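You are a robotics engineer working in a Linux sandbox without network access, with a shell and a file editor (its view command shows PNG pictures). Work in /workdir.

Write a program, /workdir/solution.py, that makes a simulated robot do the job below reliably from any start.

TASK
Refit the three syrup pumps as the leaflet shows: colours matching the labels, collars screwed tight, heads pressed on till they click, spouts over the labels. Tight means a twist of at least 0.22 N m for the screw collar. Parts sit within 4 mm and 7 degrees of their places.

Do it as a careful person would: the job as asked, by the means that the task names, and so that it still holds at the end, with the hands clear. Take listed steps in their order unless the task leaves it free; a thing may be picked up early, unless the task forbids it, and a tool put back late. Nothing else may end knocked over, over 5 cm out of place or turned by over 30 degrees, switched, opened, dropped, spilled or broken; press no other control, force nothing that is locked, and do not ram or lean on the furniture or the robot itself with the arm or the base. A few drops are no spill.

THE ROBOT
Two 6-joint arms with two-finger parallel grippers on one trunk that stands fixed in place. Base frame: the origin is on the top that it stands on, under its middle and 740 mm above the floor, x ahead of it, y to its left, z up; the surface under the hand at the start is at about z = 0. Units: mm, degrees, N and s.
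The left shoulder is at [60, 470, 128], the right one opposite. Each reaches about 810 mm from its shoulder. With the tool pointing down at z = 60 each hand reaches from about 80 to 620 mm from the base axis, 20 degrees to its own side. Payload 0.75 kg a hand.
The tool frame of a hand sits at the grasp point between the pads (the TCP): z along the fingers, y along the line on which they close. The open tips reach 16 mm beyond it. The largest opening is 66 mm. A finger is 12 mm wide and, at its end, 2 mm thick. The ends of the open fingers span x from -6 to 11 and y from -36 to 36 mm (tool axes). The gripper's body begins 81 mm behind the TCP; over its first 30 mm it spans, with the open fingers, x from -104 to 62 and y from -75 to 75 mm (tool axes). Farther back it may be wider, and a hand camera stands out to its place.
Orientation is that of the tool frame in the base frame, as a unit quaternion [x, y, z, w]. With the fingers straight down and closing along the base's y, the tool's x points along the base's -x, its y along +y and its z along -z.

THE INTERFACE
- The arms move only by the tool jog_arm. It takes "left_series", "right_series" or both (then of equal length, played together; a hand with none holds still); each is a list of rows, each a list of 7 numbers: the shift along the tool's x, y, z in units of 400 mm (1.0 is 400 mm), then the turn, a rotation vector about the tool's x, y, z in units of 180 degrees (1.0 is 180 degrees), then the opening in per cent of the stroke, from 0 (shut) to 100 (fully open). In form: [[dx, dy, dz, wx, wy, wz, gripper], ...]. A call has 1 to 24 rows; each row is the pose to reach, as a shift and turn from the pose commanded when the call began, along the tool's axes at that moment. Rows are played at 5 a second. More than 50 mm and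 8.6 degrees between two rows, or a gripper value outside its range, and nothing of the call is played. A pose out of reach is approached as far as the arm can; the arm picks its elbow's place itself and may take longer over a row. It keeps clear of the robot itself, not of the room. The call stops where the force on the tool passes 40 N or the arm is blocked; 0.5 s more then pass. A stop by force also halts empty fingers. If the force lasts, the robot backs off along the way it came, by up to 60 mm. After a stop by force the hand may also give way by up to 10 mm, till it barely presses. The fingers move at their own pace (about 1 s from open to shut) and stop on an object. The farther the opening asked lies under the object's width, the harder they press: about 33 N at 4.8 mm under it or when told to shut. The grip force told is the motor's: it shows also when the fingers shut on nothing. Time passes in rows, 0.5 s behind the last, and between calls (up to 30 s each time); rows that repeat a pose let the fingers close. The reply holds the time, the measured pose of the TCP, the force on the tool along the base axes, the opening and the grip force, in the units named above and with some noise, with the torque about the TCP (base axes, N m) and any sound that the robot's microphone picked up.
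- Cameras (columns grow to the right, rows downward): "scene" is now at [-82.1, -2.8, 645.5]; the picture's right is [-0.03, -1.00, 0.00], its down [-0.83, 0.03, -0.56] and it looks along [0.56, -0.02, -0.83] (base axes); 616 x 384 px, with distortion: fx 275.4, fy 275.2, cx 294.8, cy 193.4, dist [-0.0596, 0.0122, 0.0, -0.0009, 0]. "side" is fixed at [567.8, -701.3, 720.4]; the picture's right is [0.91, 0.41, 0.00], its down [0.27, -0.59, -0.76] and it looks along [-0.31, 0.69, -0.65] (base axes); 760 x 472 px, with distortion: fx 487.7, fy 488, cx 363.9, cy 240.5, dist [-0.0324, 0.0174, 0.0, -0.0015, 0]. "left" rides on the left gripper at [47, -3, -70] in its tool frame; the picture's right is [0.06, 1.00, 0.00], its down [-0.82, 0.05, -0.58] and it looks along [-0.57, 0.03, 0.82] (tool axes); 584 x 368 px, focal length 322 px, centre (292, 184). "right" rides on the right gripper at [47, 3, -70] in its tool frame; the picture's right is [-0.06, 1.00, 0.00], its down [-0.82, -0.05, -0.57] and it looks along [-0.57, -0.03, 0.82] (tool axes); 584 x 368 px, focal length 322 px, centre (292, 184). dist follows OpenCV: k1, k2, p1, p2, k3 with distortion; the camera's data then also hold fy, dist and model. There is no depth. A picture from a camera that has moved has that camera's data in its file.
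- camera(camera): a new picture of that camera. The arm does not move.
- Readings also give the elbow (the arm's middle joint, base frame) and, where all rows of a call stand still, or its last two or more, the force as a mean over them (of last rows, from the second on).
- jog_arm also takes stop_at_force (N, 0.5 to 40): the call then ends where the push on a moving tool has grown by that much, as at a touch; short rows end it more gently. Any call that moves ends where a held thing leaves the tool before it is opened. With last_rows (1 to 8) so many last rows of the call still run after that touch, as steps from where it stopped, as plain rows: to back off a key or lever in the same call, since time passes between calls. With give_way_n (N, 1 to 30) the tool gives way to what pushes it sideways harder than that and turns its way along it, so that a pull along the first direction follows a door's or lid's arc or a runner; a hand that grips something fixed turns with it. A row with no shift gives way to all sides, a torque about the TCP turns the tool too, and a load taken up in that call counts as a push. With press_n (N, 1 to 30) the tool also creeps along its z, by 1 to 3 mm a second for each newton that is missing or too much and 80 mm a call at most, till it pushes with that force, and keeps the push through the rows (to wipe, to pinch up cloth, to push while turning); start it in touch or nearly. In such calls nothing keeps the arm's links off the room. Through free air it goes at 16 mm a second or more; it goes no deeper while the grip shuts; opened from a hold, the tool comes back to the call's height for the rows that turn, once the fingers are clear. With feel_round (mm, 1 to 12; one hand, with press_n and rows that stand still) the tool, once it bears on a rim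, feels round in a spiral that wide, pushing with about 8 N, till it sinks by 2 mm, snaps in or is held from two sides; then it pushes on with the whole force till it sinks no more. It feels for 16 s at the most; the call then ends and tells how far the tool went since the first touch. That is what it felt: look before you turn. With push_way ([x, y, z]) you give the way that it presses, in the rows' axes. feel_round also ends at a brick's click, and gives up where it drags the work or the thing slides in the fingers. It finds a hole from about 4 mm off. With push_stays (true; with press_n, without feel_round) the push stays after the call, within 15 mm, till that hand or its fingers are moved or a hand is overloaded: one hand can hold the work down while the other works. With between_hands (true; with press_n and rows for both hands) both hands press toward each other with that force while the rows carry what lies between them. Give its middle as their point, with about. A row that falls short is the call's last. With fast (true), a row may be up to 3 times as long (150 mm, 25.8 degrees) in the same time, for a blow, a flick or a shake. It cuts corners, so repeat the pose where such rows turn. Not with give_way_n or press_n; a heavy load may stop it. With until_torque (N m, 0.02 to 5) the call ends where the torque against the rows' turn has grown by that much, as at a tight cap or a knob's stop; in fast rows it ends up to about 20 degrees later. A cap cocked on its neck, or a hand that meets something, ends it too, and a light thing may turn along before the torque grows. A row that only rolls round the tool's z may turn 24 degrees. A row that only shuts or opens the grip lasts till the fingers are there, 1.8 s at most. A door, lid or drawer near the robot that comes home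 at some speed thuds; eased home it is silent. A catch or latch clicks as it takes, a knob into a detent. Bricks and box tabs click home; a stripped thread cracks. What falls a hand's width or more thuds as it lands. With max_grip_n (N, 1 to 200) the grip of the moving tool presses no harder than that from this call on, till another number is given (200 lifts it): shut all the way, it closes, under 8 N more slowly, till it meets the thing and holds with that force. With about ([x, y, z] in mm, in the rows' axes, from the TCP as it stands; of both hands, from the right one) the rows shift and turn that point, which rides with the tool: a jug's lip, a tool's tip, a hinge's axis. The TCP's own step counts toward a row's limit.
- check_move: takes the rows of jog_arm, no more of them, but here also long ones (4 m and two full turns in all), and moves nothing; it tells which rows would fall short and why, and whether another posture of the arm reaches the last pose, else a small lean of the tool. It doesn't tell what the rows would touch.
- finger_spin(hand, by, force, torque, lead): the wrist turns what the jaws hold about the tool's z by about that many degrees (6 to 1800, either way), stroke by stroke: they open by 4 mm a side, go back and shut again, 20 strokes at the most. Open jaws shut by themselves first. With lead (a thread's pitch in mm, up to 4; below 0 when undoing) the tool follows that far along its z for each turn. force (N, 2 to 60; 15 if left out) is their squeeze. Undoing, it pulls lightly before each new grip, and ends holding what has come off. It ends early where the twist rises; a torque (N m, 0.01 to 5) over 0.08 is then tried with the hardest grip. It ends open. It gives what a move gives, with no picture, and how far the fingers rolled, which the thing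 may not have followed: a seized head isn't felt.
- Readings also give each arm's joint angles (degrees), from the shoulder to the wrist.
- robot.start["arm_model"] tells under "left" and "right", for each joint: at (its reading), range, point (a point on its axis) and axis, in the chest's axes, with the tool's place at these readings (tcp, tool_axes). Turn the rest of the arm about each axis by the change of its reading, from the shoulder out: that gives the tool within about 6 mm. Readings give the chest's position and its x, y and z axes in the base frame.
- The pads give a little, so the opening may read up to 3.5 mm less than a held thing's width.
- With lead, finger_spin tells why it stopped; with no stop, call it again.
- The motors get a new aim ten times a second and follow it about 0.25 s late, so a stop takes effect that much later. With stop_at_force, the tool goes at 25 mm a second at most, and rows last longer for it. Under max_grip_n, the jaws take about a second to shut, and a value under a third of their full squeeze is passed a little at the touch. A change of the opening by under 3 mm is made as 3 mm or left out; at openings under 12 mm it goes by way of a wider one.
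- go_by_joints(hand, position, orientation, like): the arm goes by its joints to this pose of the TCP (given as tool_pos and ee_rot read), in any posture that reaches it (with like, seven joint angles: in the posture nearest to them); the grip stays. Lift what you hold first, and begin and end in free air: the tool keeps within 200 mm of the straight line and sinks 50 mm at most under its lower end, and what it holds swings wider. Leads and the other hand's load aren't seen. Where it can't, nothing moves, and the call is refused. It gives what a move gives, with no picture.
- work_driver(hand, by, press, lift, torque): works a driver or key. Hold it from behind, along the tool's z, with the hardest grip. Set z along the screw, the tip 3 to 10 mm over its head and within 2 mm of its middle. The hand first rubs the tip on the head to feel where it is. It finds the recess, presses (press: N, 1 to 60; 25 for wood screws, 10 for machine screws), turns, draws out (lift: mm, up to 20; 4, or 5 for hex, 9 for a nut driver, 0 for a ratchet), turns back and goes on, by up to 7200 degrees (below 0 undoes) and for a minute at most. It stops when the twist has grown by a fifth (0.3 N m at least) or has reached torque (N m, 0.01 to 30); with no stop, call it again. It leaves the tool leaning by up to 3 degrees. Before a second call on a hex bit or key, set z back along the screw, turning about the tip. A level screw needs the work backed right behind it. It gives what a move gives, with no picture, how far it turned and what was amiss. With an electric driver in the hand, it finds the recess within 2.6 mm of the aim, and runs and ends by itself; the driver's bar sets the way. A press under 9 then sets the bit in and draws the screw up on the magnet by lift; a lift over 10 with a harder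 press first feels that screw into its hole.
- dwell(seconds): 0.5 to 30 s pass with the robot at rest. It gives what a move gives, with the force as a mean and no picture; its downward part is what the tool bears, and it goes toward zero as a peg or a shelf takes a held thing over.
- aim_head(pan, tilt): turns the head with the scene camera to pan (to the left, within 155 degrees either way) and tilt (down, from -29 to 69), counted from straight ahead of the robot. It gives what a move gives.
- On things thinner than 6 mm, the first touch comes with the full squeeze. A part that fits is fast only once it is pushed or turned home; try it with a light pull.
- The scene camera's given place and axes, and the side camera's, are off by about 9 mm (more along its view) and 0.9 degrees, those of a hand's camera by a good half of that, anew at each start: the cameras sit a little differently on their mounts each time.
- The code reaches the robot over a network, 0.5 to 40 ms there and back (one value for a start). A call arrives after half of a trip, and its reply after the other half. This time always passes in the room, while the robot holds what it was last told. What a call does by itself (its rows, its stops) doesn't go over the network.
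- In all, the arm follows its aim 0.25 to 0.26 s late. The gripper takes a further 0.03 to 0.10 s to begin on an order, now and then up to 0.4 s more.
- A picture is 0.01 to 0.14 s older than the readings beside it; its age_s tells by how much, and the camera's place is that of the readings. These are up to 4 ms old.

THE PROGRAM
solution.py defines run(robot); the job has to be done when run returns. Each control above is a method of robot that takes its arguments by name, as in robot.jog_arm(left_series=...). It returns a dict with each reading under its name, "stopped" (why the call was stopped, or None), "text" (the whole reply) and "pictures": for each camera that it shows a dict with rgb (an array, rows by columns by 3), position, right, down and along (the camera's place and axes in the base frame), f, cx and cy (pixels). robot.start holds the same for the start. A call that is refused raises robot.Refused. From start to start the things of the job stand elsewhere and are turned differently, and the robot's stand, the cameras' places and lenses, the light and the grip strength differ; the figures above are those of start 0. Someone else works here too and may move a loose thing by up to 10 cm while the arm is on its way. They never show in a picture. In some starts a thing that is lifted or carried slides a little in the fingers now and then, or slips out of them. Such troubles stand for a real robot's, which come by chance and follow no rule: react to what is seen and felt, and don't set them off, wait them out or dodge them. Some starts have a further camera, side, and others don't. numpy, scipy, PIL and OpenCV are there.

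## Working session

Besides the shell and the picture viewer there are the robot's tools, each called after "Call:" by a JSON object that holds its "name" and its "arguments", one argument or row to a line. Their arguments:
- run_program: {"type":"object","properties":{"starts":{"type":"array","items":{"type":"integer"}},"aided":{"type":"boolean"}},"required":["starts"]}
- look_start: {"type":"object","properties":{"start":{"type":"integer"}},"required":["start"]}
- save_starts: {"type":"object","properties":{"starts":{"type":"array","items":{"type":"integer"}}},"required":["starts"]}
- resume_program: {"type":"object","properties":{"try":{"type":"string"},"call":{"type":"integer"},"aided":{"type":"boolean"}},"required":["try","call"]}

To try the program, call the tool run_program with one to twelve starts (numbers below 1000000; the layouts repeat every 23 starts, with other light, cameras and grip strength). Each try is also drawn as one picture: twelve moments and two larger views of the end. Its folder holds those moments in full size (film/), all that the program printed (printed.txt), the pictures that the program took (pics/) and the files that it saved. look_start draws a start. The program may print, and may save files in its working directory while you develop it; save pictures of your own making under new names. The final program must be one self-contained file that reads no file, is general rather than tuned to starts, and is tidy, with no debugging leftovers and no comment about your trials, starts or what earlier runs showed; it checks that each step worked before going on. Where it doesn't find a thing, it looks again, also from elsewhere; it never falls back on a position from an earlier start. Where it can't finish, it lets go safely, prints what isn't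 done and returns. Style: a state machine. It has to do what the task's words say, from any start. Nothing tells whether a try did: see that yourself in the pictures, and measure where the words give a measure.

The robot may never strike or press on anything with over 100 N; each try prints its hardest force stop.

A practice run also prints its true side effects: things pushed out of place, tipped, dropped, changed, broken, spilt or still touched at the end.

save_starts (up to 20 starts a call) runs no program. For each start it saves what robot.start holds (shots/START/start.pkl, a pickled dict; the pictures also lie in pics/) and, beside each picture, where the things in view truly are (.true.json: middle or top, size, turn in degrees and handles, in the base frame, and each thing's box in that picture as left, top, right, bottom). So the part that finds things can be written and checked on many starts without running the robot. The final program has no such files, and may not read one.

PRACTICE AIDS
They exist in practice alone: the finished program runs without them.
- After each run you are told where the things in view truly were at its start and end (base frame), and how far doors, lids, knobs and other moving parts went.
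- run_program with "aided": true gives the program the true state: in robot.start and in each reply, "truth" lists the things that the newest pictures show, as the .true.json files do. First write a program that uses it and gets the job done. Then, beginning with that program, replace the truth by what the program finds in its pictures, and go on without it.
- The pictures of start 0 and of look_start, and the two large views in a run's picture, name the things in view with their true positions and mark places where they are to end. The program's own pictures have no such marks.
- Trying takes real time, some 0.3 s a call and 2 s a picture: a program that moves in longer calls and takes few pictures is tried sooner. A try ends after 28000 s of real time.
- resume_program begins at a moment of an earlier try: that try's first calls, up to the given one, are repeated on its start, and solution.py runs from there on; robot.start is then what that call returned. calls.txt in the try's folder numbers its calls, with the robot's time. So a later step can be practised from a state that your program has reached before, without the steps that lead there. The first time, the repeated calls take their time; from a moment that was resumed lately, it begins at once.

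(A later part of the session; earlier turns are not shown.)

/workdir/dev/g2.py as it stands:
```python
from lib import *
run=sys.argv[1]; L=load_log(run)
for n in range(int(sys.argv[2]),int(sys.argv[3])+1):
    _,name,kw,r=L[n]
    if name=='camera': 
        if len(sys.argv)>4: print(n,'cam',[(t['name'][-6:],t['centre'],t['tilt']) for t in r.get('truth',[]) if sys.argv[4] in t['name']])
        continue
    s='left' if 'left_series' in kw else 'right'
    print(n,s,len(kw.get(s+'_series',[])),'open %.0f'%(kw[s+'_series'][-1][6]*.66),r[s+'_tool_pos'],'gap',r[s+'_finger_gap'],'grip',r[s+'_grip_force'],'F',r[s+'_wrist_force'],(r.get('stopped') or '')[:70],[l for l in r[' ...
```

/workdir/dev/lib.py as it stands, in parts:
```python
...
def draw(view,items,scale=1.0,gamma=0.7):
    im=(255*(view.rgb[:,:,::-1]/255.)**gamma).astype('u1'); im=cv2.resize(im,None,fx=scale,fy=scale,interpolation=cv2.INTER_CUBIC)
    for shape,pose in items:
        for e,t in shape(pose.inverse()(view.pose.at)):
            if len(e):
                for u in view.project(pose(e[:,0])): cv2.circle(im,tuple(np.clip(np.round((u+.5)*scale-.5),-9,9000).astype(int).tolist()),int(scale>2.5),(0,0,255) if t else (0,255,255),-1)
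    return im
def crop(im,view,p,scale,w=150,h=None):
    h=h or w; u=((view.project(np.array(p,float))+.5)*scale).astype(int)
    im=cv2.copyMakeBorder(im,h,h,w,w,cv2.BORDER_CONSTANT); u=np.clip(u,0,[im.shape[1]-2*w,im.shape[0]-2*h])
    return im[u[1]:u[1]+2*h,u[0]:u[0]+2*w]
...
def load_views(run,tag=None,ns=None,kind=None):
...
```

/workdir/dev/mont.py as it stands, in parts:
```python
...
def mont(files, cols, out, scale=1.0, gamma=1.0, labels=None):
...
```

```bash
cd /workdir/dev && W=190 ./nt 023_start23 266 400 "see \|spout\|slots\|station" | tail -48;  W=190 ./nt 023_start24 255 356 "see \|spout\|slots\|station" | tail -32
```

```text
309 !! approach: the spring isn't where it was
309 == recover
311 == search
316 hints spring [(np.float64(0.3), array([173., 209.,   0.])), (np.float64(0.25), array([176., 145.,   0.])), (np.float64(0.22), array([168., -66.,   0.]))]
318 located spring [(np.float64(0.41), 13), (np.float64(0.24), 88)]
320 located spring [(np.float64(0.21), 12), (np.float64(0.12), 82)]
320 inspected [157.8 205.4   0. ] 0.21
324 hints spring [(np.float64(0.29), array([-103.,  130.,    0.])), (np.float64(0.23), array([144., 251.,   0.])), (np.float64(0.23), array([108., 114.,   0.]))]
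326 hints spring [(np.float64(0.3), array([22., 36.,  0.])), (np.float64(0.27), array([ 7., 54.,  0.])), (np.float64(0.22), array([155., 121.,   0.]))]
326 inspected [22.3 36.5  0. ] 0.00
328 hints spring [(np.float64(0.41), array([102., -29.,   0.])), (np.float64(0.26), array([262., 140., 101.])), (np.float64(0.24), array([172.,  -2.,   0.]))]
330 located spring [(np.float64(0.36), 22), (np.float64(0.6), 92)]
335 located spring [(np.float64(0.24), 13), (np.float64(0.53), 90)]
340 located spring [(np.float64(0.19), 13), (np.float64(0.52), 89)]
340 inspected [103. -30.   0.] 0.52
340 plan spring pink [ 83.3 -31.5   8. ] 23.71 left [ 0.  0. 10.] [-1.  -0.2 -0. ] None
340 stray [103.  -30.    7.7] 90.75 truth ([103.0, -29.0, 7.0], 90)
346 sighted 0.51 0.29 [ 5.2  0.4 -0.4  0.1 -1.1 -2.4]
346 !! approach: the spring isn't where it was
346 == recover
348 == search
354 hints spring [(np.float64(0.28), array([-81.,  93.,   0.])), (np.float64(0.24), array([180., 134., 101.])), (np.float64(0.22), array([168., -55.,   0.]))]
358 hints spring [(np.float64(0.28), array([146.,  91.,   0.])), (np.float64(0.2), array([ 58., 243.,   0.])), (np.float64(0.2), array([110., 120.,   0.]))]
360 hints spring [(np.float64(0.27), array([ 4., 58.,  0.])), (np.float64(0.26), array([172.,  45.,   0.])), (np.float64(0.25), array([190., -25., 101.]))]
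362 hints spring [(np.float64(0.29), array([102., -29.,   0.])), (np.float64(0.24), array([183., -65., 101.])), (np.float64(0.2), array([168., 105.,   0.]))]
364 located spring [(np.float64(0.48), 17), (np.float64(0.65), 85)]
369 located spring [(np.float64(0.26), 13), (np.float64(0.57), 89)]
374 located spring [(np.float64(0.23), 16), (np.float64(0.54), 89)]
374 inspected [102.7 -30.1   0. ] 0.54
374 plan spring pink [ 83.1 -31.9   8.4] 23.71 left [ 0.  0. 10.] [-1.  -0.2 -0. ] None
374 stray [102.7 -30.1   8.1] 90.87 truth ([103.0, -29.0, 7.0], 90)
380 sighted 0.46 0.43 [ 5.   1.  -0.7  0.1 -1.6 -3.3]
382 second 0.25 [ 0.3  0.6 -0.6 -0.  -1.4 -1. ]
382 !! approach: the spring has moved
382 == recover
385 plan spring pink [ 88.  -30.9   7.7] 23.80 left [ 0.  0. 10.] [-1.  -0.2 -0. ] None
385 stray [107.7 -30.2   7.9] 89.26 truth ([103.0, -29.0, 7.0], 90)
387 sighted 0.53 0.36 [ 6.   0.5 -0.8 -0.  -2.  -1.1]
389 second 0.20 [-0.5  0.3 -0.6  0.  -1.4 -0.4]
389 !! approach: the spring has moved
389 == recover
391 plan spring pink [ 94.  -30.3   7.4] 24.22 left [ 0.  0. 10.] [-1.  -0.2 -0. ] None
391 stray [113.8 -30.1   8.4] 87.30 truth ([103.0, -29.0, 7.0], 90)
393 sighted 0.41 0.25 [ 2.2  0.4 -0.4  0.2 -0.9 -1.5]
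393 !! approach: the spring isn't where it was
393 == recover
395 == search
400 hints spring [(np.float64(0.28), array([-78.,  93.,   0.])), (np.float64(0.26), array([180., 146.,   0.])), (np.float64(0.23), array([182., 210.,   0.]))]
305 located spring [(np.float64(0.31), 17), (np.float64(0.18), 91)]
307 located spring [(np.float64(0.17), 10), (np.float64(0.12), 90)]
307 inspected [424.8 138.  101. ] 0.17
309 hints spring [(np.float64(0.37), array([212., 148.,   0.])), (np.float64(0.26), array([291.,  84., 101.])), (np.float64(0.23), array([224., 149.,   0.]))]
311 located spring [(np.float64(0.73), 4), (np.float64(0.56), 94)]
313 located spring [(np.float64(0.74), 0), (np.float64(0.29), 95)]
315 located spring [(np.float64(0.67), 0), (np.float64(0.21), 95)]
315 inspected [212.5 147.6   0. ] 0.67
315 !! choose: no grasp for the spring
315 == recover
317 == search
322 hints spring [(np.float64(0.27), array([488., 198.,   0.])), (np.float64(0.25), array([489., 198.,   0.])), (np.float64(0.21), array([288., 252.,   0.]))]
325 hints spring [(np.float64(0.3), array([140., 545.,   0.])), (np.float64(0.3), array([376., 260.,   0.])), (np.float64(0.24), array([410., 245., 101.]))]
325 inspected [139.8 545.4   0. ] 0.00
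328 located spring [(np.float64(0.18), 2), (np.float64(0.15), 96)]
328 inspected [363.4 252.5   0. ] 0.18
330 hints spring [(np.float64(0.3), array([201.,  96., 101.])), (np.float64(0.27), array([244., 115., 101.])), (np.float64(0.26), array([167., -30.,   0.]))]
332 located spring [(np.float64(0.37), 6), (np.float64(0.28), 88)]
336 located spring [(np.float64(0.21), 7), (np.float64(0.14), 101)]
336 inspected [214.6  84.1 101. ] 0.21
338 hints spring [(np.float64(0.31), array([192.,  55., 101.])), (np.float64(0.27), array([427., 102., 101.])), (np.float64(0.25), array([424.,  72.,   0.]))]
340 located spring [(np.float64(0.27), 20), (np.float64(0.24), 86)]
344 located spring [(np.float64(0.16), 8), (np.float64(0.21), 76)]
344 inspected [188.2  64.3 101. ] 0.21
346 hints spring [(np.float64(0.43), array([214., 146.,   0.])), (np.float64(0.42), array([219., 144.,   0.])), (np.float64(0.35), array([-47.,  74.,   0.]))]
348 located spring [(np.float64(0.76), 3), (np.float64(0.55), 79)]
350 located spring [(np.float64(0.68), 0), (np.float64(0.27), 98)]
352 located spring [(np.float64(0.68), 0), (np.float64(0.26), 101)]
352 inspected [212.3 147.9   0. ] 0.68
352 !! choose: no grasp for the spring
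352 == recover
354 == search
```

```bash
cd /workdir/dev && cat > s11.py <<'EOF'
from s10b import *
ims=[]
for run,ns,c in(('023_start23',[330,335,340,346,380,382,387,389],[103,-30,7.5]),('023_start24',[311,313,315,348],[212,148,20])):
  for v in load_views(run,ns=ns):
    im=crop(draw(v,[],2.2),v,c,2.2,160).copy(); cv2.putText(im,str(v.n),(5,20),0,.6,(255,255,0)); ims.append(im)
mont(ims,4,'m1.png')
EOF
echo "from s7 import *" > s10b.py; python3 s11.py
```

```text
(no output)
```

View /workdir/dev/m1.png

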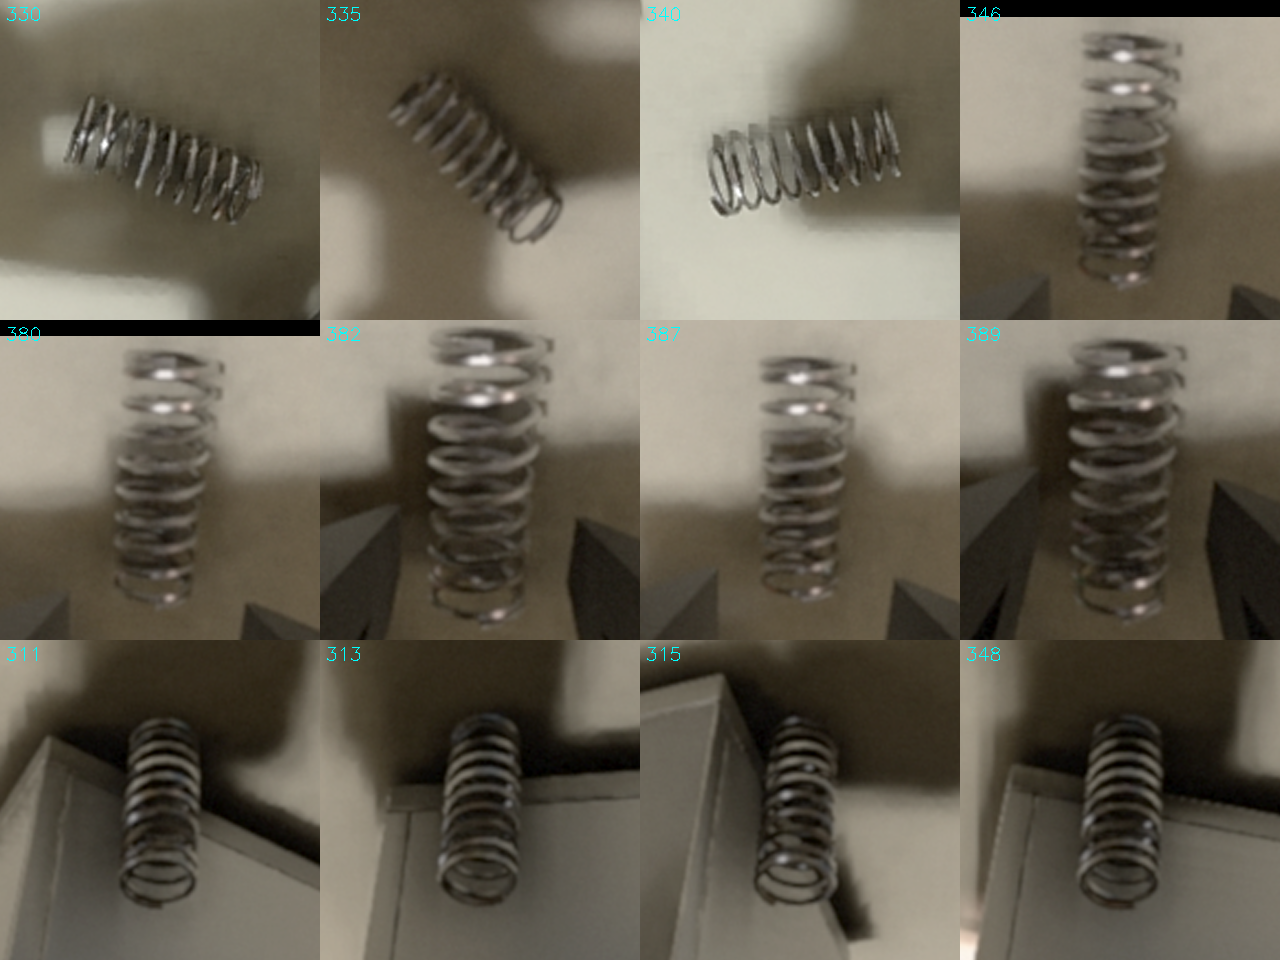

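```bash
cd /workdir && grep -H " in -2 \[.* \(9\.[0-9]\|10\.[0-9]\)\] \[" runs/02[23]_*/notes.txt | cut -c1-120; W=150 dev/nt 023_start26 262 420 "see \|spout\|slots\|station\|turned\|creep" | grep -n -B22 -A12 "doesn't get tight" | cut -c1-130
```

```text
runs/022_start12/notes.txt:216 in -2 [-1.6  0.9 10.5] [-0.5  2.   0. ] STOP
runs/022_start15/notes.txt:402 in -2 [-1.3  0.6  9.2] [-0.8 -0.4 -0.3] STOP
runs/022_start16/notes.txt:465 in -2 [-2.4 -2.4  9.4] [-1.1 -2.6 -0.1] STOP
runs/022_start17/notes.txt:411 in -2 [ 1.8 -1.5  9.7] [-0.5 -0.6  0.2] STOP
runs/022_start17/notes.txt:417 in -2 [0.  1.9 9.7] [-0.3 -0.6  1.3] STOP
runs/022_start17/notes.txt:421 in -2 [2.5 5.  9.2] [-0.3 -0.2  0.9] STOP
runs/022_start17/notes.txt:425 in -2 [-1.   3.9  9.7] [ 1.5 -0.1  2.8] STOP
runs/022_start17/notes.txt:431 in -2 [-1.2  5.7  9.7] [ 0.  -0.4  1.5] STOP
runs/022_start17/notes.txt:493 in -2 [-1.2 -0.9  9.1] [-0.6 -1.8 -0.5] STOP
runs/022_start17/notes.txt:503 in -2 [ 1.5 -1.6 10.7] [-1.2 -2.6 -0.4] STOP
runs/023_start25/notes.txt:133 in -2 [-1.9 -2.3 10.2] [-0.5  0.7 -0.4] STOP
```

```bash
cd /workdir && grep -n '!!' runs/023_start26/notes.txt | cut -c1-100; sed -n 205,222p runs/022_start12/notes.txt | cut -c1-120;  sed -n 400,450p runs/022_start17/notes.txt | cut -c1-120
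```

```text
368:381 !! approach: the collar isn't where it was
522:500 !! screw: the collar doesn't get tight
628:598 !! All three pumps are refitted.
629:598 !! calls 598 real 1361 cpu 217
224 == choose green plunger green
224 plan green plunger green [160.6 203.9   5. ] 0.09 left [ 0.  0. 43.] [ 0.1  0.  -1. ] None
224 == approach
226 holder board 28 0.90 [-0.1  0.3 -0.2]
226 sighted 0.99 0.93 [-1.2  1.3  1.1  0.   0.   0.1]
228 second 0.97 [-0.5  0.7  1.3  0.   0.  -0. ]
231 == pick
232 gripped 9.10 [-1.2  0.3  0.4]
233 == carry
235 held 0.54 0.65 [-0.6 -0.6 -0.2] [ 0.7 -0.2 -0. ]
235 station 98 0.95 [-0.7  0.5  0.9  0.   0.  -0.3]
235 guide 0.81 158 0.85 [1.1 0.2 0.1]
235 == insert
237 held 0.56 0.70 [ 0.1 -0.2 -0.2] [ 0.2 -0.1 -0. ]
237 guide 0.47 100 0.62 [ 1.5 -0.1  0.1]
239 mouth [-0.2 -0.8  5.1] [ 1.5 -0.1  0. ]
240 in -2 [-0.4 -0.2  1.4] [ 0.5 -2.5  2.7] None
240 == release
411 in -2 [ 1.8 -1.5  9.7] [-0.5 -0.6  0.2] STOP
413 held 0.42 0.58 [ 1.2  0.1 -0.9] [-0.1  2.8  0.1]
413 guide 0.00 0 0.00 [-3. -3.  0.]
416 mouth [-0.5 -0.2  5.8] [0.2 1.5 0. ]
417 in -2 [0.  1.9 9.7] [-0.3 -0.6  1.3] STOP
419 held 0.46 0.55 [0.4 0.2 0. ] [-0.2  1.4  0.4]
419 guide 0.00 0 0.00 [-3. -3.  0.]
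420 mouth [1.2 1.  3.1] [0.2 1.5 0. ]
421 in -2 [2.5 5.  9.2] [-0.3 -0.2  0.9] STOP
423 held 0.47 0.61 [ 0.9  0.1 -0.6] [-0.1  2.2 -0.2]
423 guide 0.00 0 0.00 [-3. -3.  0.]
424 mouth [-1.  -2.   4.5] [0.2 1.5 0. ]
425 in -2 [-1.   3.9  9.7] [ 1.5 -0.1  2.8] STOP
427 held 0.50 0.69 [ 0.3  0.  -0.5] [0.1 1.  0.2]
427 guide 0.00 0 0.00 [-3. -3.  0.]
430 mouth [-1.4  0.9  4.7] [0.2 1.5 0. ]
431 in -2 [-1.2  5.7  9.7] [ 0.  -0.4  1.5] STOP
433 held 0.47 0.66 [ 0.7  0.1 -0.7] [-0.   1.7 -0. ]
433 guide 0.00 0 0.00 [-3. -3.  0.]
436 mouth [ 3.7 -1.8  3.2] [0.2 1.5 0. ]
437 in -2 [0.6 1.1 7.9] [-0.2 -0.9 -0.4] STOP
437 == release
439 == check
440 station 57 0.64 [-0.5 -0.2  0.8  0.   0.  -0.5]
440 mouth seen 0.07
440 on pump 0.60 114 0.63
440 sits [ 0.2  0.2 10.   0.   0.   0. ]
440 == screw
443 station 115 0.75 [ 0.1 -0.  -0.6  0.   0.   0.4]
446 stroke 0.00 39.80 [ -0.1  -0.1 119.8] [-0.4  1.8  1.8]
447 turned 5.90 [-0.3  2.1  0.2] 0.04 None
448 turned 163.20 [-1.7  3.4  3.5] 0.07 None
453 stroke 326.60 39.60 [ -0.    0.3 119.8] [ 2.3 -3.6 -1. ]
454 turned 6.90 [ 2.5 -5.3 -3.2] 0.05 None
455 turned 162.70 [ 0.5 -4.7 -0.2] 0.08 None
461 stroke 652.30 39.80 [  0.5  -1.9 120.6] [ 1.7 -4.8 -0.6]
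462 turned 6.50 [-0.9  1.8 -1.1] 0.07 None
463 turned 163.50 [ 2.  -5.5  0.5] 0.08 None
469 stroke 978.70 40.60 [  0.2  -0.8 121. ] [-2.6  2.3  0.5]
470 >> stopped in row 16 (left hand): the torque grew by the amount asked; the commanded pose is now the measured one
470 turned -55.80 [ 0.1 -0.1  1.8] -0.38 stopped in row 16 (left hand): the torque grew by the amount asked; the command
471 creep -56.00 0.21
472 creep -55.90 0.40
473 creep -55.70 0.54
475 == check
476 station 141 0.88 [-0.2  0.1  0.5  0.   0.  -0.3]
476 mouth seen 0.08
476 on pump 0.41 99 0.41
476 sits [ 0.8 -0.2 -2.1  0.   0.  -0. ]
476 == choose collar pink
476 == search
```

```bash
cd /workdir && sed -n 440,560p runs/023_start26/notes.txt | grep -v "turned [-0-9][0-9]\?\.\|see \|spout" | cut -c1-110 | tail -75
```

```text
429 == choose collar pink
429 plan collar pink [ 93.7 -94.9  -0.5] 0.07 right [ 0.   0.  30.5] [ 0.  0. -1.] None
429 == approach
433 sighted 0.58 0.68 [ 0.1  2.2  0.   0.   0.  -0. ]
435 second 0.58 [-0.1 -0.   0.5  0.   0.   0. ]
436 == pick
437 gripped 29.00 [0.1 0.1 0.5]
438 == carry
440 held 0.45 0.51 [ 0.9  1.  -0.3] [-0.5  1.   0. ]
440 station 74 0.89 [-1.  -0.3 -0.2  0.   0.   0.5]
440 guide 0.71 160 0.84 [-0.1 -0.8  0.1]
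440 == insert
442 held 0.45 0.57 [-0.2  0.2  0.4] [-0.3 -0.1 -0.1]
442 guide 0.51 74 0.59 [-1.  -2.4  0. ]
444 mouth [ 0.1 -0.7  3.5] [-1.  -2.4  0. ]
445 in -2 [-1.7 -2.3  9. ] [-1.2 -2.2 -1.3] STOP
445 == release
447 == check
448 station 132 0.84 [ 0.6  0.1  0.   0.   0.  -0.4]
448 mouth seen 0.19 19.55
448 on pump 0.52
448 sits [ 0.  -1.  13.1  0.   0.   0. ]
448 == screw
451 station 76 0.79 [-0.2  0.1  0.2  0.   0.  -0.1]
454 stroke 0.00 39.60 [  0.5  -0.9 119.3] [0.2 0.9 2.8]
456 turned 162.80 [-0.1  0.3  8.2] 0.10 None
460 stroke 325.60 40.00 [  1.2   0.3 123.6] [ 0.3 -0.1  0.3]
462 turned 163.20 [-0.2 -0.5  1.3] 0.03 None
467 stroke 651.80 39.20 [ -0.9   0.1 121.9] [0.7 0.4 0.4]
469 turned 163.10 [-0.5  1.  -0.7] 0.04 None
474 stroke 977.70 39.80 [  0.3   0.  122.8] [0.3 0.4 0.1]
476 turned 163.20 [1.5 1.4 0.3] 0.04 None
482 stroke 1304.20 39.60 [ -1.3  -2.9 117.5] [0.5 0.  2.9]
484 turned 162.90 [-0.7 -0.7  0.5] 0.04 None
489 stroke 1630.30 40.80 [  0.4  -0.5 118.2] [ 0.8 -0.8  3.7]
491 turned 162.80 [ 1.2 -1.9  5.6] 0.08 None
496 stroke 1956.10 40.80 [  0.3  -1.2 117.4] [ 0.7 -0.3  3.1]
498 turned 163.00 [0.1 0.  3.9] 0.07 None
500 !! screw: the collar doesn't get tight
500 == recover
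503 == check
504 station 65 0.80 [ 0.1  0.1 -0.1  0.   0.  -0.1]
504 mouth seen 0.02 33.55
504 on pump 0.36
504 sits [0.  0.  4.7 0.  0.  0. ]
504 == screw
506 station 80 0.90 [ 0.2 -0.1  0.1  0.   0.   0. ]
509 stroke 0.00 41.00 [  1.    0.2 120.2] [ 1.6  3.3 -0.5]
511 turned 163.50 [2.7 4.  0.2] 0.03 None
517 stroke 326.10 40.40 [  1.2   0.4 120.2] [-0.6 -2.5  0.2]
518 >> stopped in row 16 (right hand): the torque grew by the amount asked; the commanded pose is now the meas
518 turned -56.50 [-2.3 -0.3  2. ] -0.08 stopped in row 16 (right hand): the torque grew by the amount asked; 
519 creep -56.10 0.10
520 creep -54.40 0.17
521 creep -52.90 0.23
522 creep -52.80 0.18
523 creep -51.30 0.27
524 creep -50.40 0.33
525 creep -49.60 0.33
526 creep -49.10 0.38
527 creep -48.80 0.41
529 == check
530 station 178 0.91 [-0.1 -0.1 -0.3  0.   0.   0.1]
530 mouth seen 0.11 16.95
530 on pump 0.54
530 sits [0.  0.  0.5 0.  0.  0. ]
530 == choose orange head orange
530 plan orange head orange [ 320.9 -409.5   -0.3] 5.03 right [ 0.  0. 20.] [-0.3 -0.3 -0.9] None
530 == approach
533 sighted 0.82 0.78 [ 0.2  0.9 -0.6  0.   0.  -0.1]
535 second 0.76 [-0.1  0.1  0.3  0.   0.  -0. ]
536 == pick
537 gripped 27.00 [0.3 0.9 1.8]
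538 == carry
540 held 0.68 0.73 [-0.2  0.4  0. ] [-0.3  0.8 -0.6]
```

```bash
cd /workdir && grep -n '!!\|>> stopped.*limit\|thud' runs/023_start39/notes.txt runs/023_start27/notes.txt runs/023_start36/notes.txt runs/023_start29/notes.txt runs/023_start21/notes.txt| cut -c15-140
```

```text
39/notes.txt:276:263 >> stopped in row 2 (left hand): the force on the tool passed its limit at 40 N (the readings are from af
39/notes.txt:277:263 !! approach: the left arm didn't get there: stopped in row 2 (left hand): the force on the tool passed it
39/notes.txt:336:331 !! approach: the collar isn't where it was
39/notes.txt:555:557 !! All three pumps are refitted.
39/notes.txt:556:557 !! calls 557 real 1015 cpu 93
27/notes.txt:236:240 !! carry: the left hand lost its load
27/notes.txt:304:311 !! insert: the orange plunger doesn't go in
27/notes.txt:466:477 !! approach: the collar isn't where it was
27/notes.txt:645:623 !! insert: the right arm can't reach along a line
27/notes.txt:648:625 !! carry: the green head can't be brought to its place in this grasp
27/notes.txt:684:673 !! insert: the green head has been pushed askew in the fingers
27/notes.txt:688:681 >> stopped in row 2 (right hand): the force on the tool passed its limit at 40 N (the readings are from a
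27/notes.txt:694:685 !! approach: the green head isn't where it was
27/notes.txt:767:760 !! All three pumps are refitted.
27/notes.txt:768:760 !! calls 760 real 1541 cpu 306
36/notes.txt:263:253 >> heard: thud
36/notes.txt:265:253 !! carry: the left hand lost its load
36/notes.txt:582:601 !! All three pumps are refitted.
36/notes.txt:583:601 !! calls 601 real 1086 cpu 121
29/notes.txt:78:118 !! pick: the stand has come up with the barrel
29/notes.txt:316:322 !! approach: the collar isn't where it was
29/notes.txt:508:523 !! All three pumps are refitted.
29/notes.txt:509:523 !! calls 523 real 868 cpu 57
21/notes.txt:469:488 !! approach: the green head needs another grasp
21/notes.txt:523:542 !! All three pumps are refitted.
21/notes.txt:524:542 !! calls 542 real 918 cpu 56
```

```bash
cd /workdir/dev && W=130 ./nt 023_start39 255 272; python3 g2.py 023_start39 258 266 "pink pl"; W=130 ./nt 023_start27 232 335 "see \|spout\|slots\|station" | head -80
```

```text
255 held 0.71 0.80 [ 0.2  0.  -0.1] [-0.   0.2 -0. ]
255 guide 0.46 84 0.57 [ 1.1 -0.1  0.2]
257 mouth [-0.3  0.1  4.2] [ 1.1 -0.1  0. ]
258 in -2 [-2.1 -0.  -0.1] [ 1.8 -3.5  1.3] None
261 station 62 0.89 [ 0.3  0.2  0.2  0.   0.  -0.3]
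261 mouth seen 0.51 35.58
261 on pump 0.76
261 sits [-1.  -1.  -0.9  0.   0.   0. ]
261 plan collar orange [452.3 354.6  -0.1] 3.08 left [ 0.   0.  30.5] [-0.  -0.2 -1. ] None
263 >> stopped in row 2 (left hand): the force on the tool passed its limit at 40 N (the readings are from after the stop); the co
263 !! approach: the left arm didn't get there: stopped in row 2 (left hand): the force on the tool passed its limit at 40 N (the 
263 == recover
265 plan collar orange [ 100.6 -202.7   -0.1] 3.26 left [ 0.   0.  30.5] [ 0.1 -0.5 -0.9] None
268 sighted 0.72 0.69 [ 0.7  0.5 -0.7  0.   0.   2.6]
270 second 0.57 [-0.2  0.6  0.7  0.   0.   0. ]
271 == pick
272 gripped 28.80 [-1.3  5.1  0. ]
258 left 4 open 0 [232.0, -87.7, 179.9] gap 9.0 grip 27.1 F [1.8, -3.5, 1.3]  []
259 left 3 open 27 [232.1, -86.9, 179.7] gap 27.0 grip 0.1 F [0.2, -1.2, -0.4]  []
260 left 6 open 27 [227.1, -72.7, 220.4] gap 27.0 grip 0.0 F [-0.4, -0.7, -0.9]  []
261 cam [('lunger', [234.0, -90.0, 154.0], 0)]
262 left 20 open 47 [452.1, 361.4, 116.3] gap 46.2 grip 0.0 F [-1.4, 1.5, 10.2]  []
263 left 2 open 47 [463.3, 356.9, 116.9] gap 47.1 grip 0.0 F [0.0, -0.2, -0.1] stopped in row 2 (left hand): the force on the tool passed its limit a []
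264 left 3 open 47 [463.3, 357.0, 116.9] gap 47.1 grip 0.1 F [0.7, -0.1, 0.5]  []
265 left 3 open 65 [464.0, 357.8, 116.6] gap 65.1 grip 0.1 F [1.0, 0.1, -0.5]  []
266 left 20 open 47 [183.0, 84.3, 281.1] gap 47.1 grip 0.0 F [-0.4, 1.9, -1.3]  []
233 sighted 0.74 0.71 [2.8 0.4 0.6 0.1 1.1 0. ]
235 second 0.65 [ 0.5 -0.3 -0.6  0.3 -0.6 -0. ]
237 == pick
238 gripped 8.80 [ 1.3 -0.7  4.8]
240 >> stopped in row 5 (left hand): the held thing left the tool; the commanded pose is now the measured one
240 !! carry: the left hand lost its load
240 == recover
242 == search
247 hints orange plunger [(np.float64(0.73), array([139., 240.,   0.])), (np.float64(0.7), array([139., 239.,   0.])), (np.float64
249 located orange plunger [(np.float64(0.82), 0), (np.float64(0.74), 38), (np.float64(0.56), 110), (np.float64(0.56), 128)]
251 located orange plunger [(np.float64(0.81), 0), (np.float64(0.36), 57), (np.float64(0.37), 81), (np.float64(0.32), 124)]
255 located orange plunger [(np.float64(0.83), 0), (np.float64(0.3), 52), (np.float64(0.21), 73), (np.float64(0.27), 135)]
255 inspected [138.8 241.2   0. ] 0.83
255 plan orange plunger orange [138.7 241.2  14.1] 0.02 left [ 0.  0. 43.] [ 0. -0. -1.] None
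255 stray [138.8 241.2  40.1] 0.26 truth ([144.0, 242.0, 39.0], 0)
258 sighted 0.81 0.84 [ 0.   0.2  1.4 -0.   0.   0. ]
260 second 0.84 [-0.3  0.7  1.5 -0.3 -0.5 -0. ]
262 == pick
263 gripped 8.80 [ 0.8 -0.2  5.1]
266 held 0.58 0.62 [-0.4  0.3  1.4] [-0.2 -0.2 -0. ]
266 guide 0.61 113 0.61 [ 0.7 -0.9  0.1]
268 held 0.60 0.60 [ 0.  -0.1  0.3] [0.  0.3 0. ]
268 guide 0.61 77 0.47 [ 1.6 -0.9  0.1]
270 mouth [ 0.7 -0.   3.9] [ 1.6 -0.9  0. ]
271 in -2 [-1.1  2.5 12.8] [-1.4  2.1 -1.7] STOP
273 held 0.62 0.64 [0.  0.1 0. ] [-0.1  0.1 -0. ]
273 guide 0.58 85 0.52 [ 2.3 -0.4  0. ]
276 mouth [0.4 0.6 2.2] [ 2.3 -0.4  0. ]
277 in -2 [-0.7  0.5  4.2] [-1.  -1.   3.8] None
279 held 0.62 0.61 [ 0.1 -0.1 -0.2] [ 0.1  0.1 -0. ]
279 guide 0.57 99 0.61 [ 1.5 -1.2  0.1]
281 mouth [ 1.1 -1.5  4.7] [ 1.5 -1.2  0. ]
282 in -2 [-0.4  1.1 14.6] [-0.4  2.8 -0.6] STOP
284 held 0.60 0.60 [ 0. -0. -0.] [ 0.1 -0.  -0. ]
284 guide 0.55 90 0.54 [ 1.3 -0.8  0.1]
285 mouth [-0.5  0.9  5.5] [ 1.3 -0.8  0. ]
286 in -2 [-1.8  2.6  4.4] [-0.2  1.3 -0.5] STOP
288 held 0.61 0.56 [ 0.4 -0.1  0.1] [-0.1  0.6  0.1]
288 guide 0.63 101 0.63 [-0.1  0.2  0.1]
291 mouth [ 2.3 -1.1  4.8] [-0.1  0.2  0. ]
292 in -2 [ 1.   1.1 14.6] [-0.8  2.7 -1.2] STOP
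294 held 0.58 0.58 [ 0.1 -0.1 -0.1] [ 0.2  0.1 -0. ]
294 guide 0.59 107 0.65 [0.5 1.5 0. ]
297 mouth [-1.4 -0.5  3.3] [0.5 1.5 0. ]
298 in -2 [-1.3 -1.5  4.4] [0.  0.2 1.3] STOP
300 held 0.62 0.59 [0.1 0.1 0.3] [-0.2  0.3  0. ]
300 guide 0.63 104 0.64 [-0.2  0.1  0.1]
303 mouth [ 0.6 -2.8  4.1] [-0.2  0.1  0. ]
304 in -2 [ 0.3 -1.4 14.3] [-2.1  2.6 -1.6] STOP
306 held 0.59 0.56 [ 0.2 -0.1  0.1] [ 0.1  0.4 -0. ]
306 guide 0.59 105 0.63 [ 0.2 -0.6  0. ]
309 mouth [-2.9  4.   3.3] [ 0.2 -0.6  0. ]
310 in -2 [-0.8  1.8  4.2] [ 0.3 -0.4 -0.3] STOP
311 !! insert: the orange plunger doesn't go in
311 == recover
314 held 0.68 0.57 [-0.2  0.1  0.3] [-0.   0.1 -0. ]
314 guide 0.85 139 0.76 [-0.4 -0.2 -0. ]
316 held 0.64 0.60 [0.  0.1 0.1] [-0.1  0.1  0. ]
316 guide 0.64 90 0.56 [-0.6 -0.2  0.2]
318 mouth [-0.3  0.8  4.5] [-0.6 -0.2  0. ]
319 in -2 [-0.1 -0.4  2.7] [ 0.9 -0.3  2.6] STOP
322 mouth seen 0.70 18.99
322 on pump 0.73
322 sits [ 0.  -1.   1.9  0.   0.   0. ]
322 plan green plunger green [127.8 201.5   5. ] 0.09 left [ 0.  0. 43.] [ 0.1  0.  -1. ] None
324 holder board 34 0.87 [ 0.1 -0.3 -0.3]
324 sighted 0.97 0.95 [ 0.5 -4.5  0.4  0.   0.   0. ]
326 second 0.82 [-0.2  0.1  0.8  0.   0.  -0. ]
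327 == pick
328 gripped 8.80 [1.1 0.3 2.4]
331 held 0.59 0.55 [-0.3  0.2  0.7] [ 0.  -0.3  0.1]
331 guide 0.84 154 0.84 [ 0.6 -0.1  0.1]
333 held 0.59 0.61 [ 0.2 -0.1  0. ] [0.  0.2 0. ]
333 guide 0.47 88 0.54 [ 1.1 -0.1  0.1]
```

```bash
cd /workdir/dev && W=130 ./nt 023_start27 605 700 "see \|slots\|station" | head -80
```

```text
606 second 0.78 [ 0.2  0.3  0.2  0.   0.  -0.1]
607 == pick
608 gripped 27.00 [-0.5  0.9  4.1]
611 held 0.57 0.75 [-0.4  0.3  0.8] [ 0.   0.3 -1.5]
611 guide 0.80 86 0.93 [ 2.1  0.3 -0. ]
613 held 0.68 0.71 [ 0.1 -0.  -0. ] [0.1 0.  0. ]
613 guide 0.76 41 0.87 [-1.5 -1.9  0. ]
616 mouth [-0.8 -0.6  5.4] [-1.5 -1.9  0. ]
617 in [-0.2  1.5  3.8] [0.9 2.6 5.1] None
619 pressed 15 False [-0.9 -1.1 -4.4] 27.00
621 pressed 20 False [-3.2 -3.6 -5.3] 27.00
623 held 0.34 0.36 [-6.4 -0.5 -0.6] [  0.  -17.4  -0. ]
623 guide 0.62 31 0.74 [-2.7 -3.3  0. ]
623 !! insert: the right arm can't reach along a line
623 == recover
625 !! carry: the green head can't be brought to its place in this grasp
625 == recover
626 == set_down
628 held 0.64 0.73 [-3.5  0.6 -2.8] [  0.  -13.6  -0.5]
633 plan green head green [ 141.3 -206.9    3.5] 9.67 right [ 0.  0. 20.] [ 0.2 -0.1 -1. ] None
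633 stray [ 140. -210.   15.] 16.45 truth ([129.0, -211.0, 12.0], 0)
636 sighted 0.42 0.37 [ 3.9  7.2  0.4 -5.2  6.2 -1.7]
638 second 0.48 [-0.5 -1.1 -1.2 -4.9  0.9 -1.1]
640 == pick
641 gripped 27.00 [ 1.4 -1.6  8.5]
644 held 0.36 0.37 [-0.   0.7  1.3] [-0.1 -0.1 -0.3]
644 guide 0.77 71 0.77 [-0.5 -0.1 -0. ]
646 held 0.42 0.39 [ 0.5  0.7 -0.8] [-0.3  0.4  0.5]
646 guide 0.78 40 0.67 [-0.1 -0.6  0. ]
648 mouth [ 0.1 -0.3  4. ] [-0.1 -0.6  0. ]
649 in [0.9 0.1 1.6] [1.4 1.8 4.2] None
651 pressed 15 False [ 0.2 -0.7 -2.1] 26.80
653 pressed 20 False [ 0.2 -1.  -2.8] 26.80
655 held 0.42 0.39 [-0.3 -0.5  0.4] [ 0.1 -0.4 -0.7]
655 guide 0.70 39 0.81 [ 3.5 -2.5 -0. ]
657 mouth [-0.6 -0.1  4.3] [ 3.5 -2.5 -0. ]
658 in [-0.   1.1  4.4] [1.  3.  5.4] None
660 pressed 15 False [ 3.9 -1.  -3.8] 26.80
662 pressed 20 False [ 7.1 -3.3 -6. ] 26.80
664 held 0.37 0.34 [-6.4 -0.3 -4.1] [  0.1 -16.6   1.1]
664 guide 0.73 42 0.88 [ 1.9 -2.  -0. ]
666 mouth [-0.7  0.9  4.8] [ 1.9 -2.  -0. ]
667 in [-0.1  0.9  8.6] [1.1 3.7 8.5] None
669 pressed 15 False [-19.5   4.6 -22.9] 26.80
671 pressed 20 False [-23.7   5.7 -42.7] 26.80
673 held 0.18 0.17 [-2.7  0.2 -0.1] [-0.1 -7.8  0.7]
673 !! insert: the green head has been pushed askew in the fingers
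673 == recover
675 == set_down
677 held 0.18 0.14 [-1.1 -0.1 -0.6] [ 0.1 -4.6 -1.2]
681 >> stopped in row 2 (right hand): the force on the tool passed its limit at 40 N (the readings are from after the stop); the c
683 plan green head green [ 140.  -210.     0.1] 2.24 right [ 0.  0. 20.] [ 0.1 -0.1 -1. ] None
683 stray [ 140.  -210.    12.1] 0.29 truth ([133.0, -217.0, 10.0], 84)
685 sighted 0.25 0.19 [10.3 -1.  -0.9  1.  -2.2  0.3]
685 !! approach: the green head isn't where it was
685 == recover
687 == search
689 spout 0.79
691 hints green head [(np.float64(0.46), array([ 149., -214.,    0.])), (np.float64(0.2), array([ 148., -203.,    0.])), (np.float
693 located green head [(np.float64(0.61), 14), (np.float64(0.77), 84), (np.float64(0.48), 84), (np.float64(0.46), 166)]
695 located green head [(np.float64(0.49), 12), (np.float64(0.79), 84), (np.float64(0.59), 84), (np.float64(0.38), 162)]
698 located green head [(np.float64(0.41), 18), (np.float64(0.77), 84), (np.float64(0.54), 84), (np.float64(0.37), 156)]
698 inspected [ 148.7 -213.5    0. ] 0.77
698 plan green head green [ 151.7 -225.    13.2] 27.52 right [32.  0. 16.] [-0. -1.  0.] None
698 stray [ 148.7 -213.5   14.4] 84.32 truth ([133.0, -217.0, 10.0], 84)
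```

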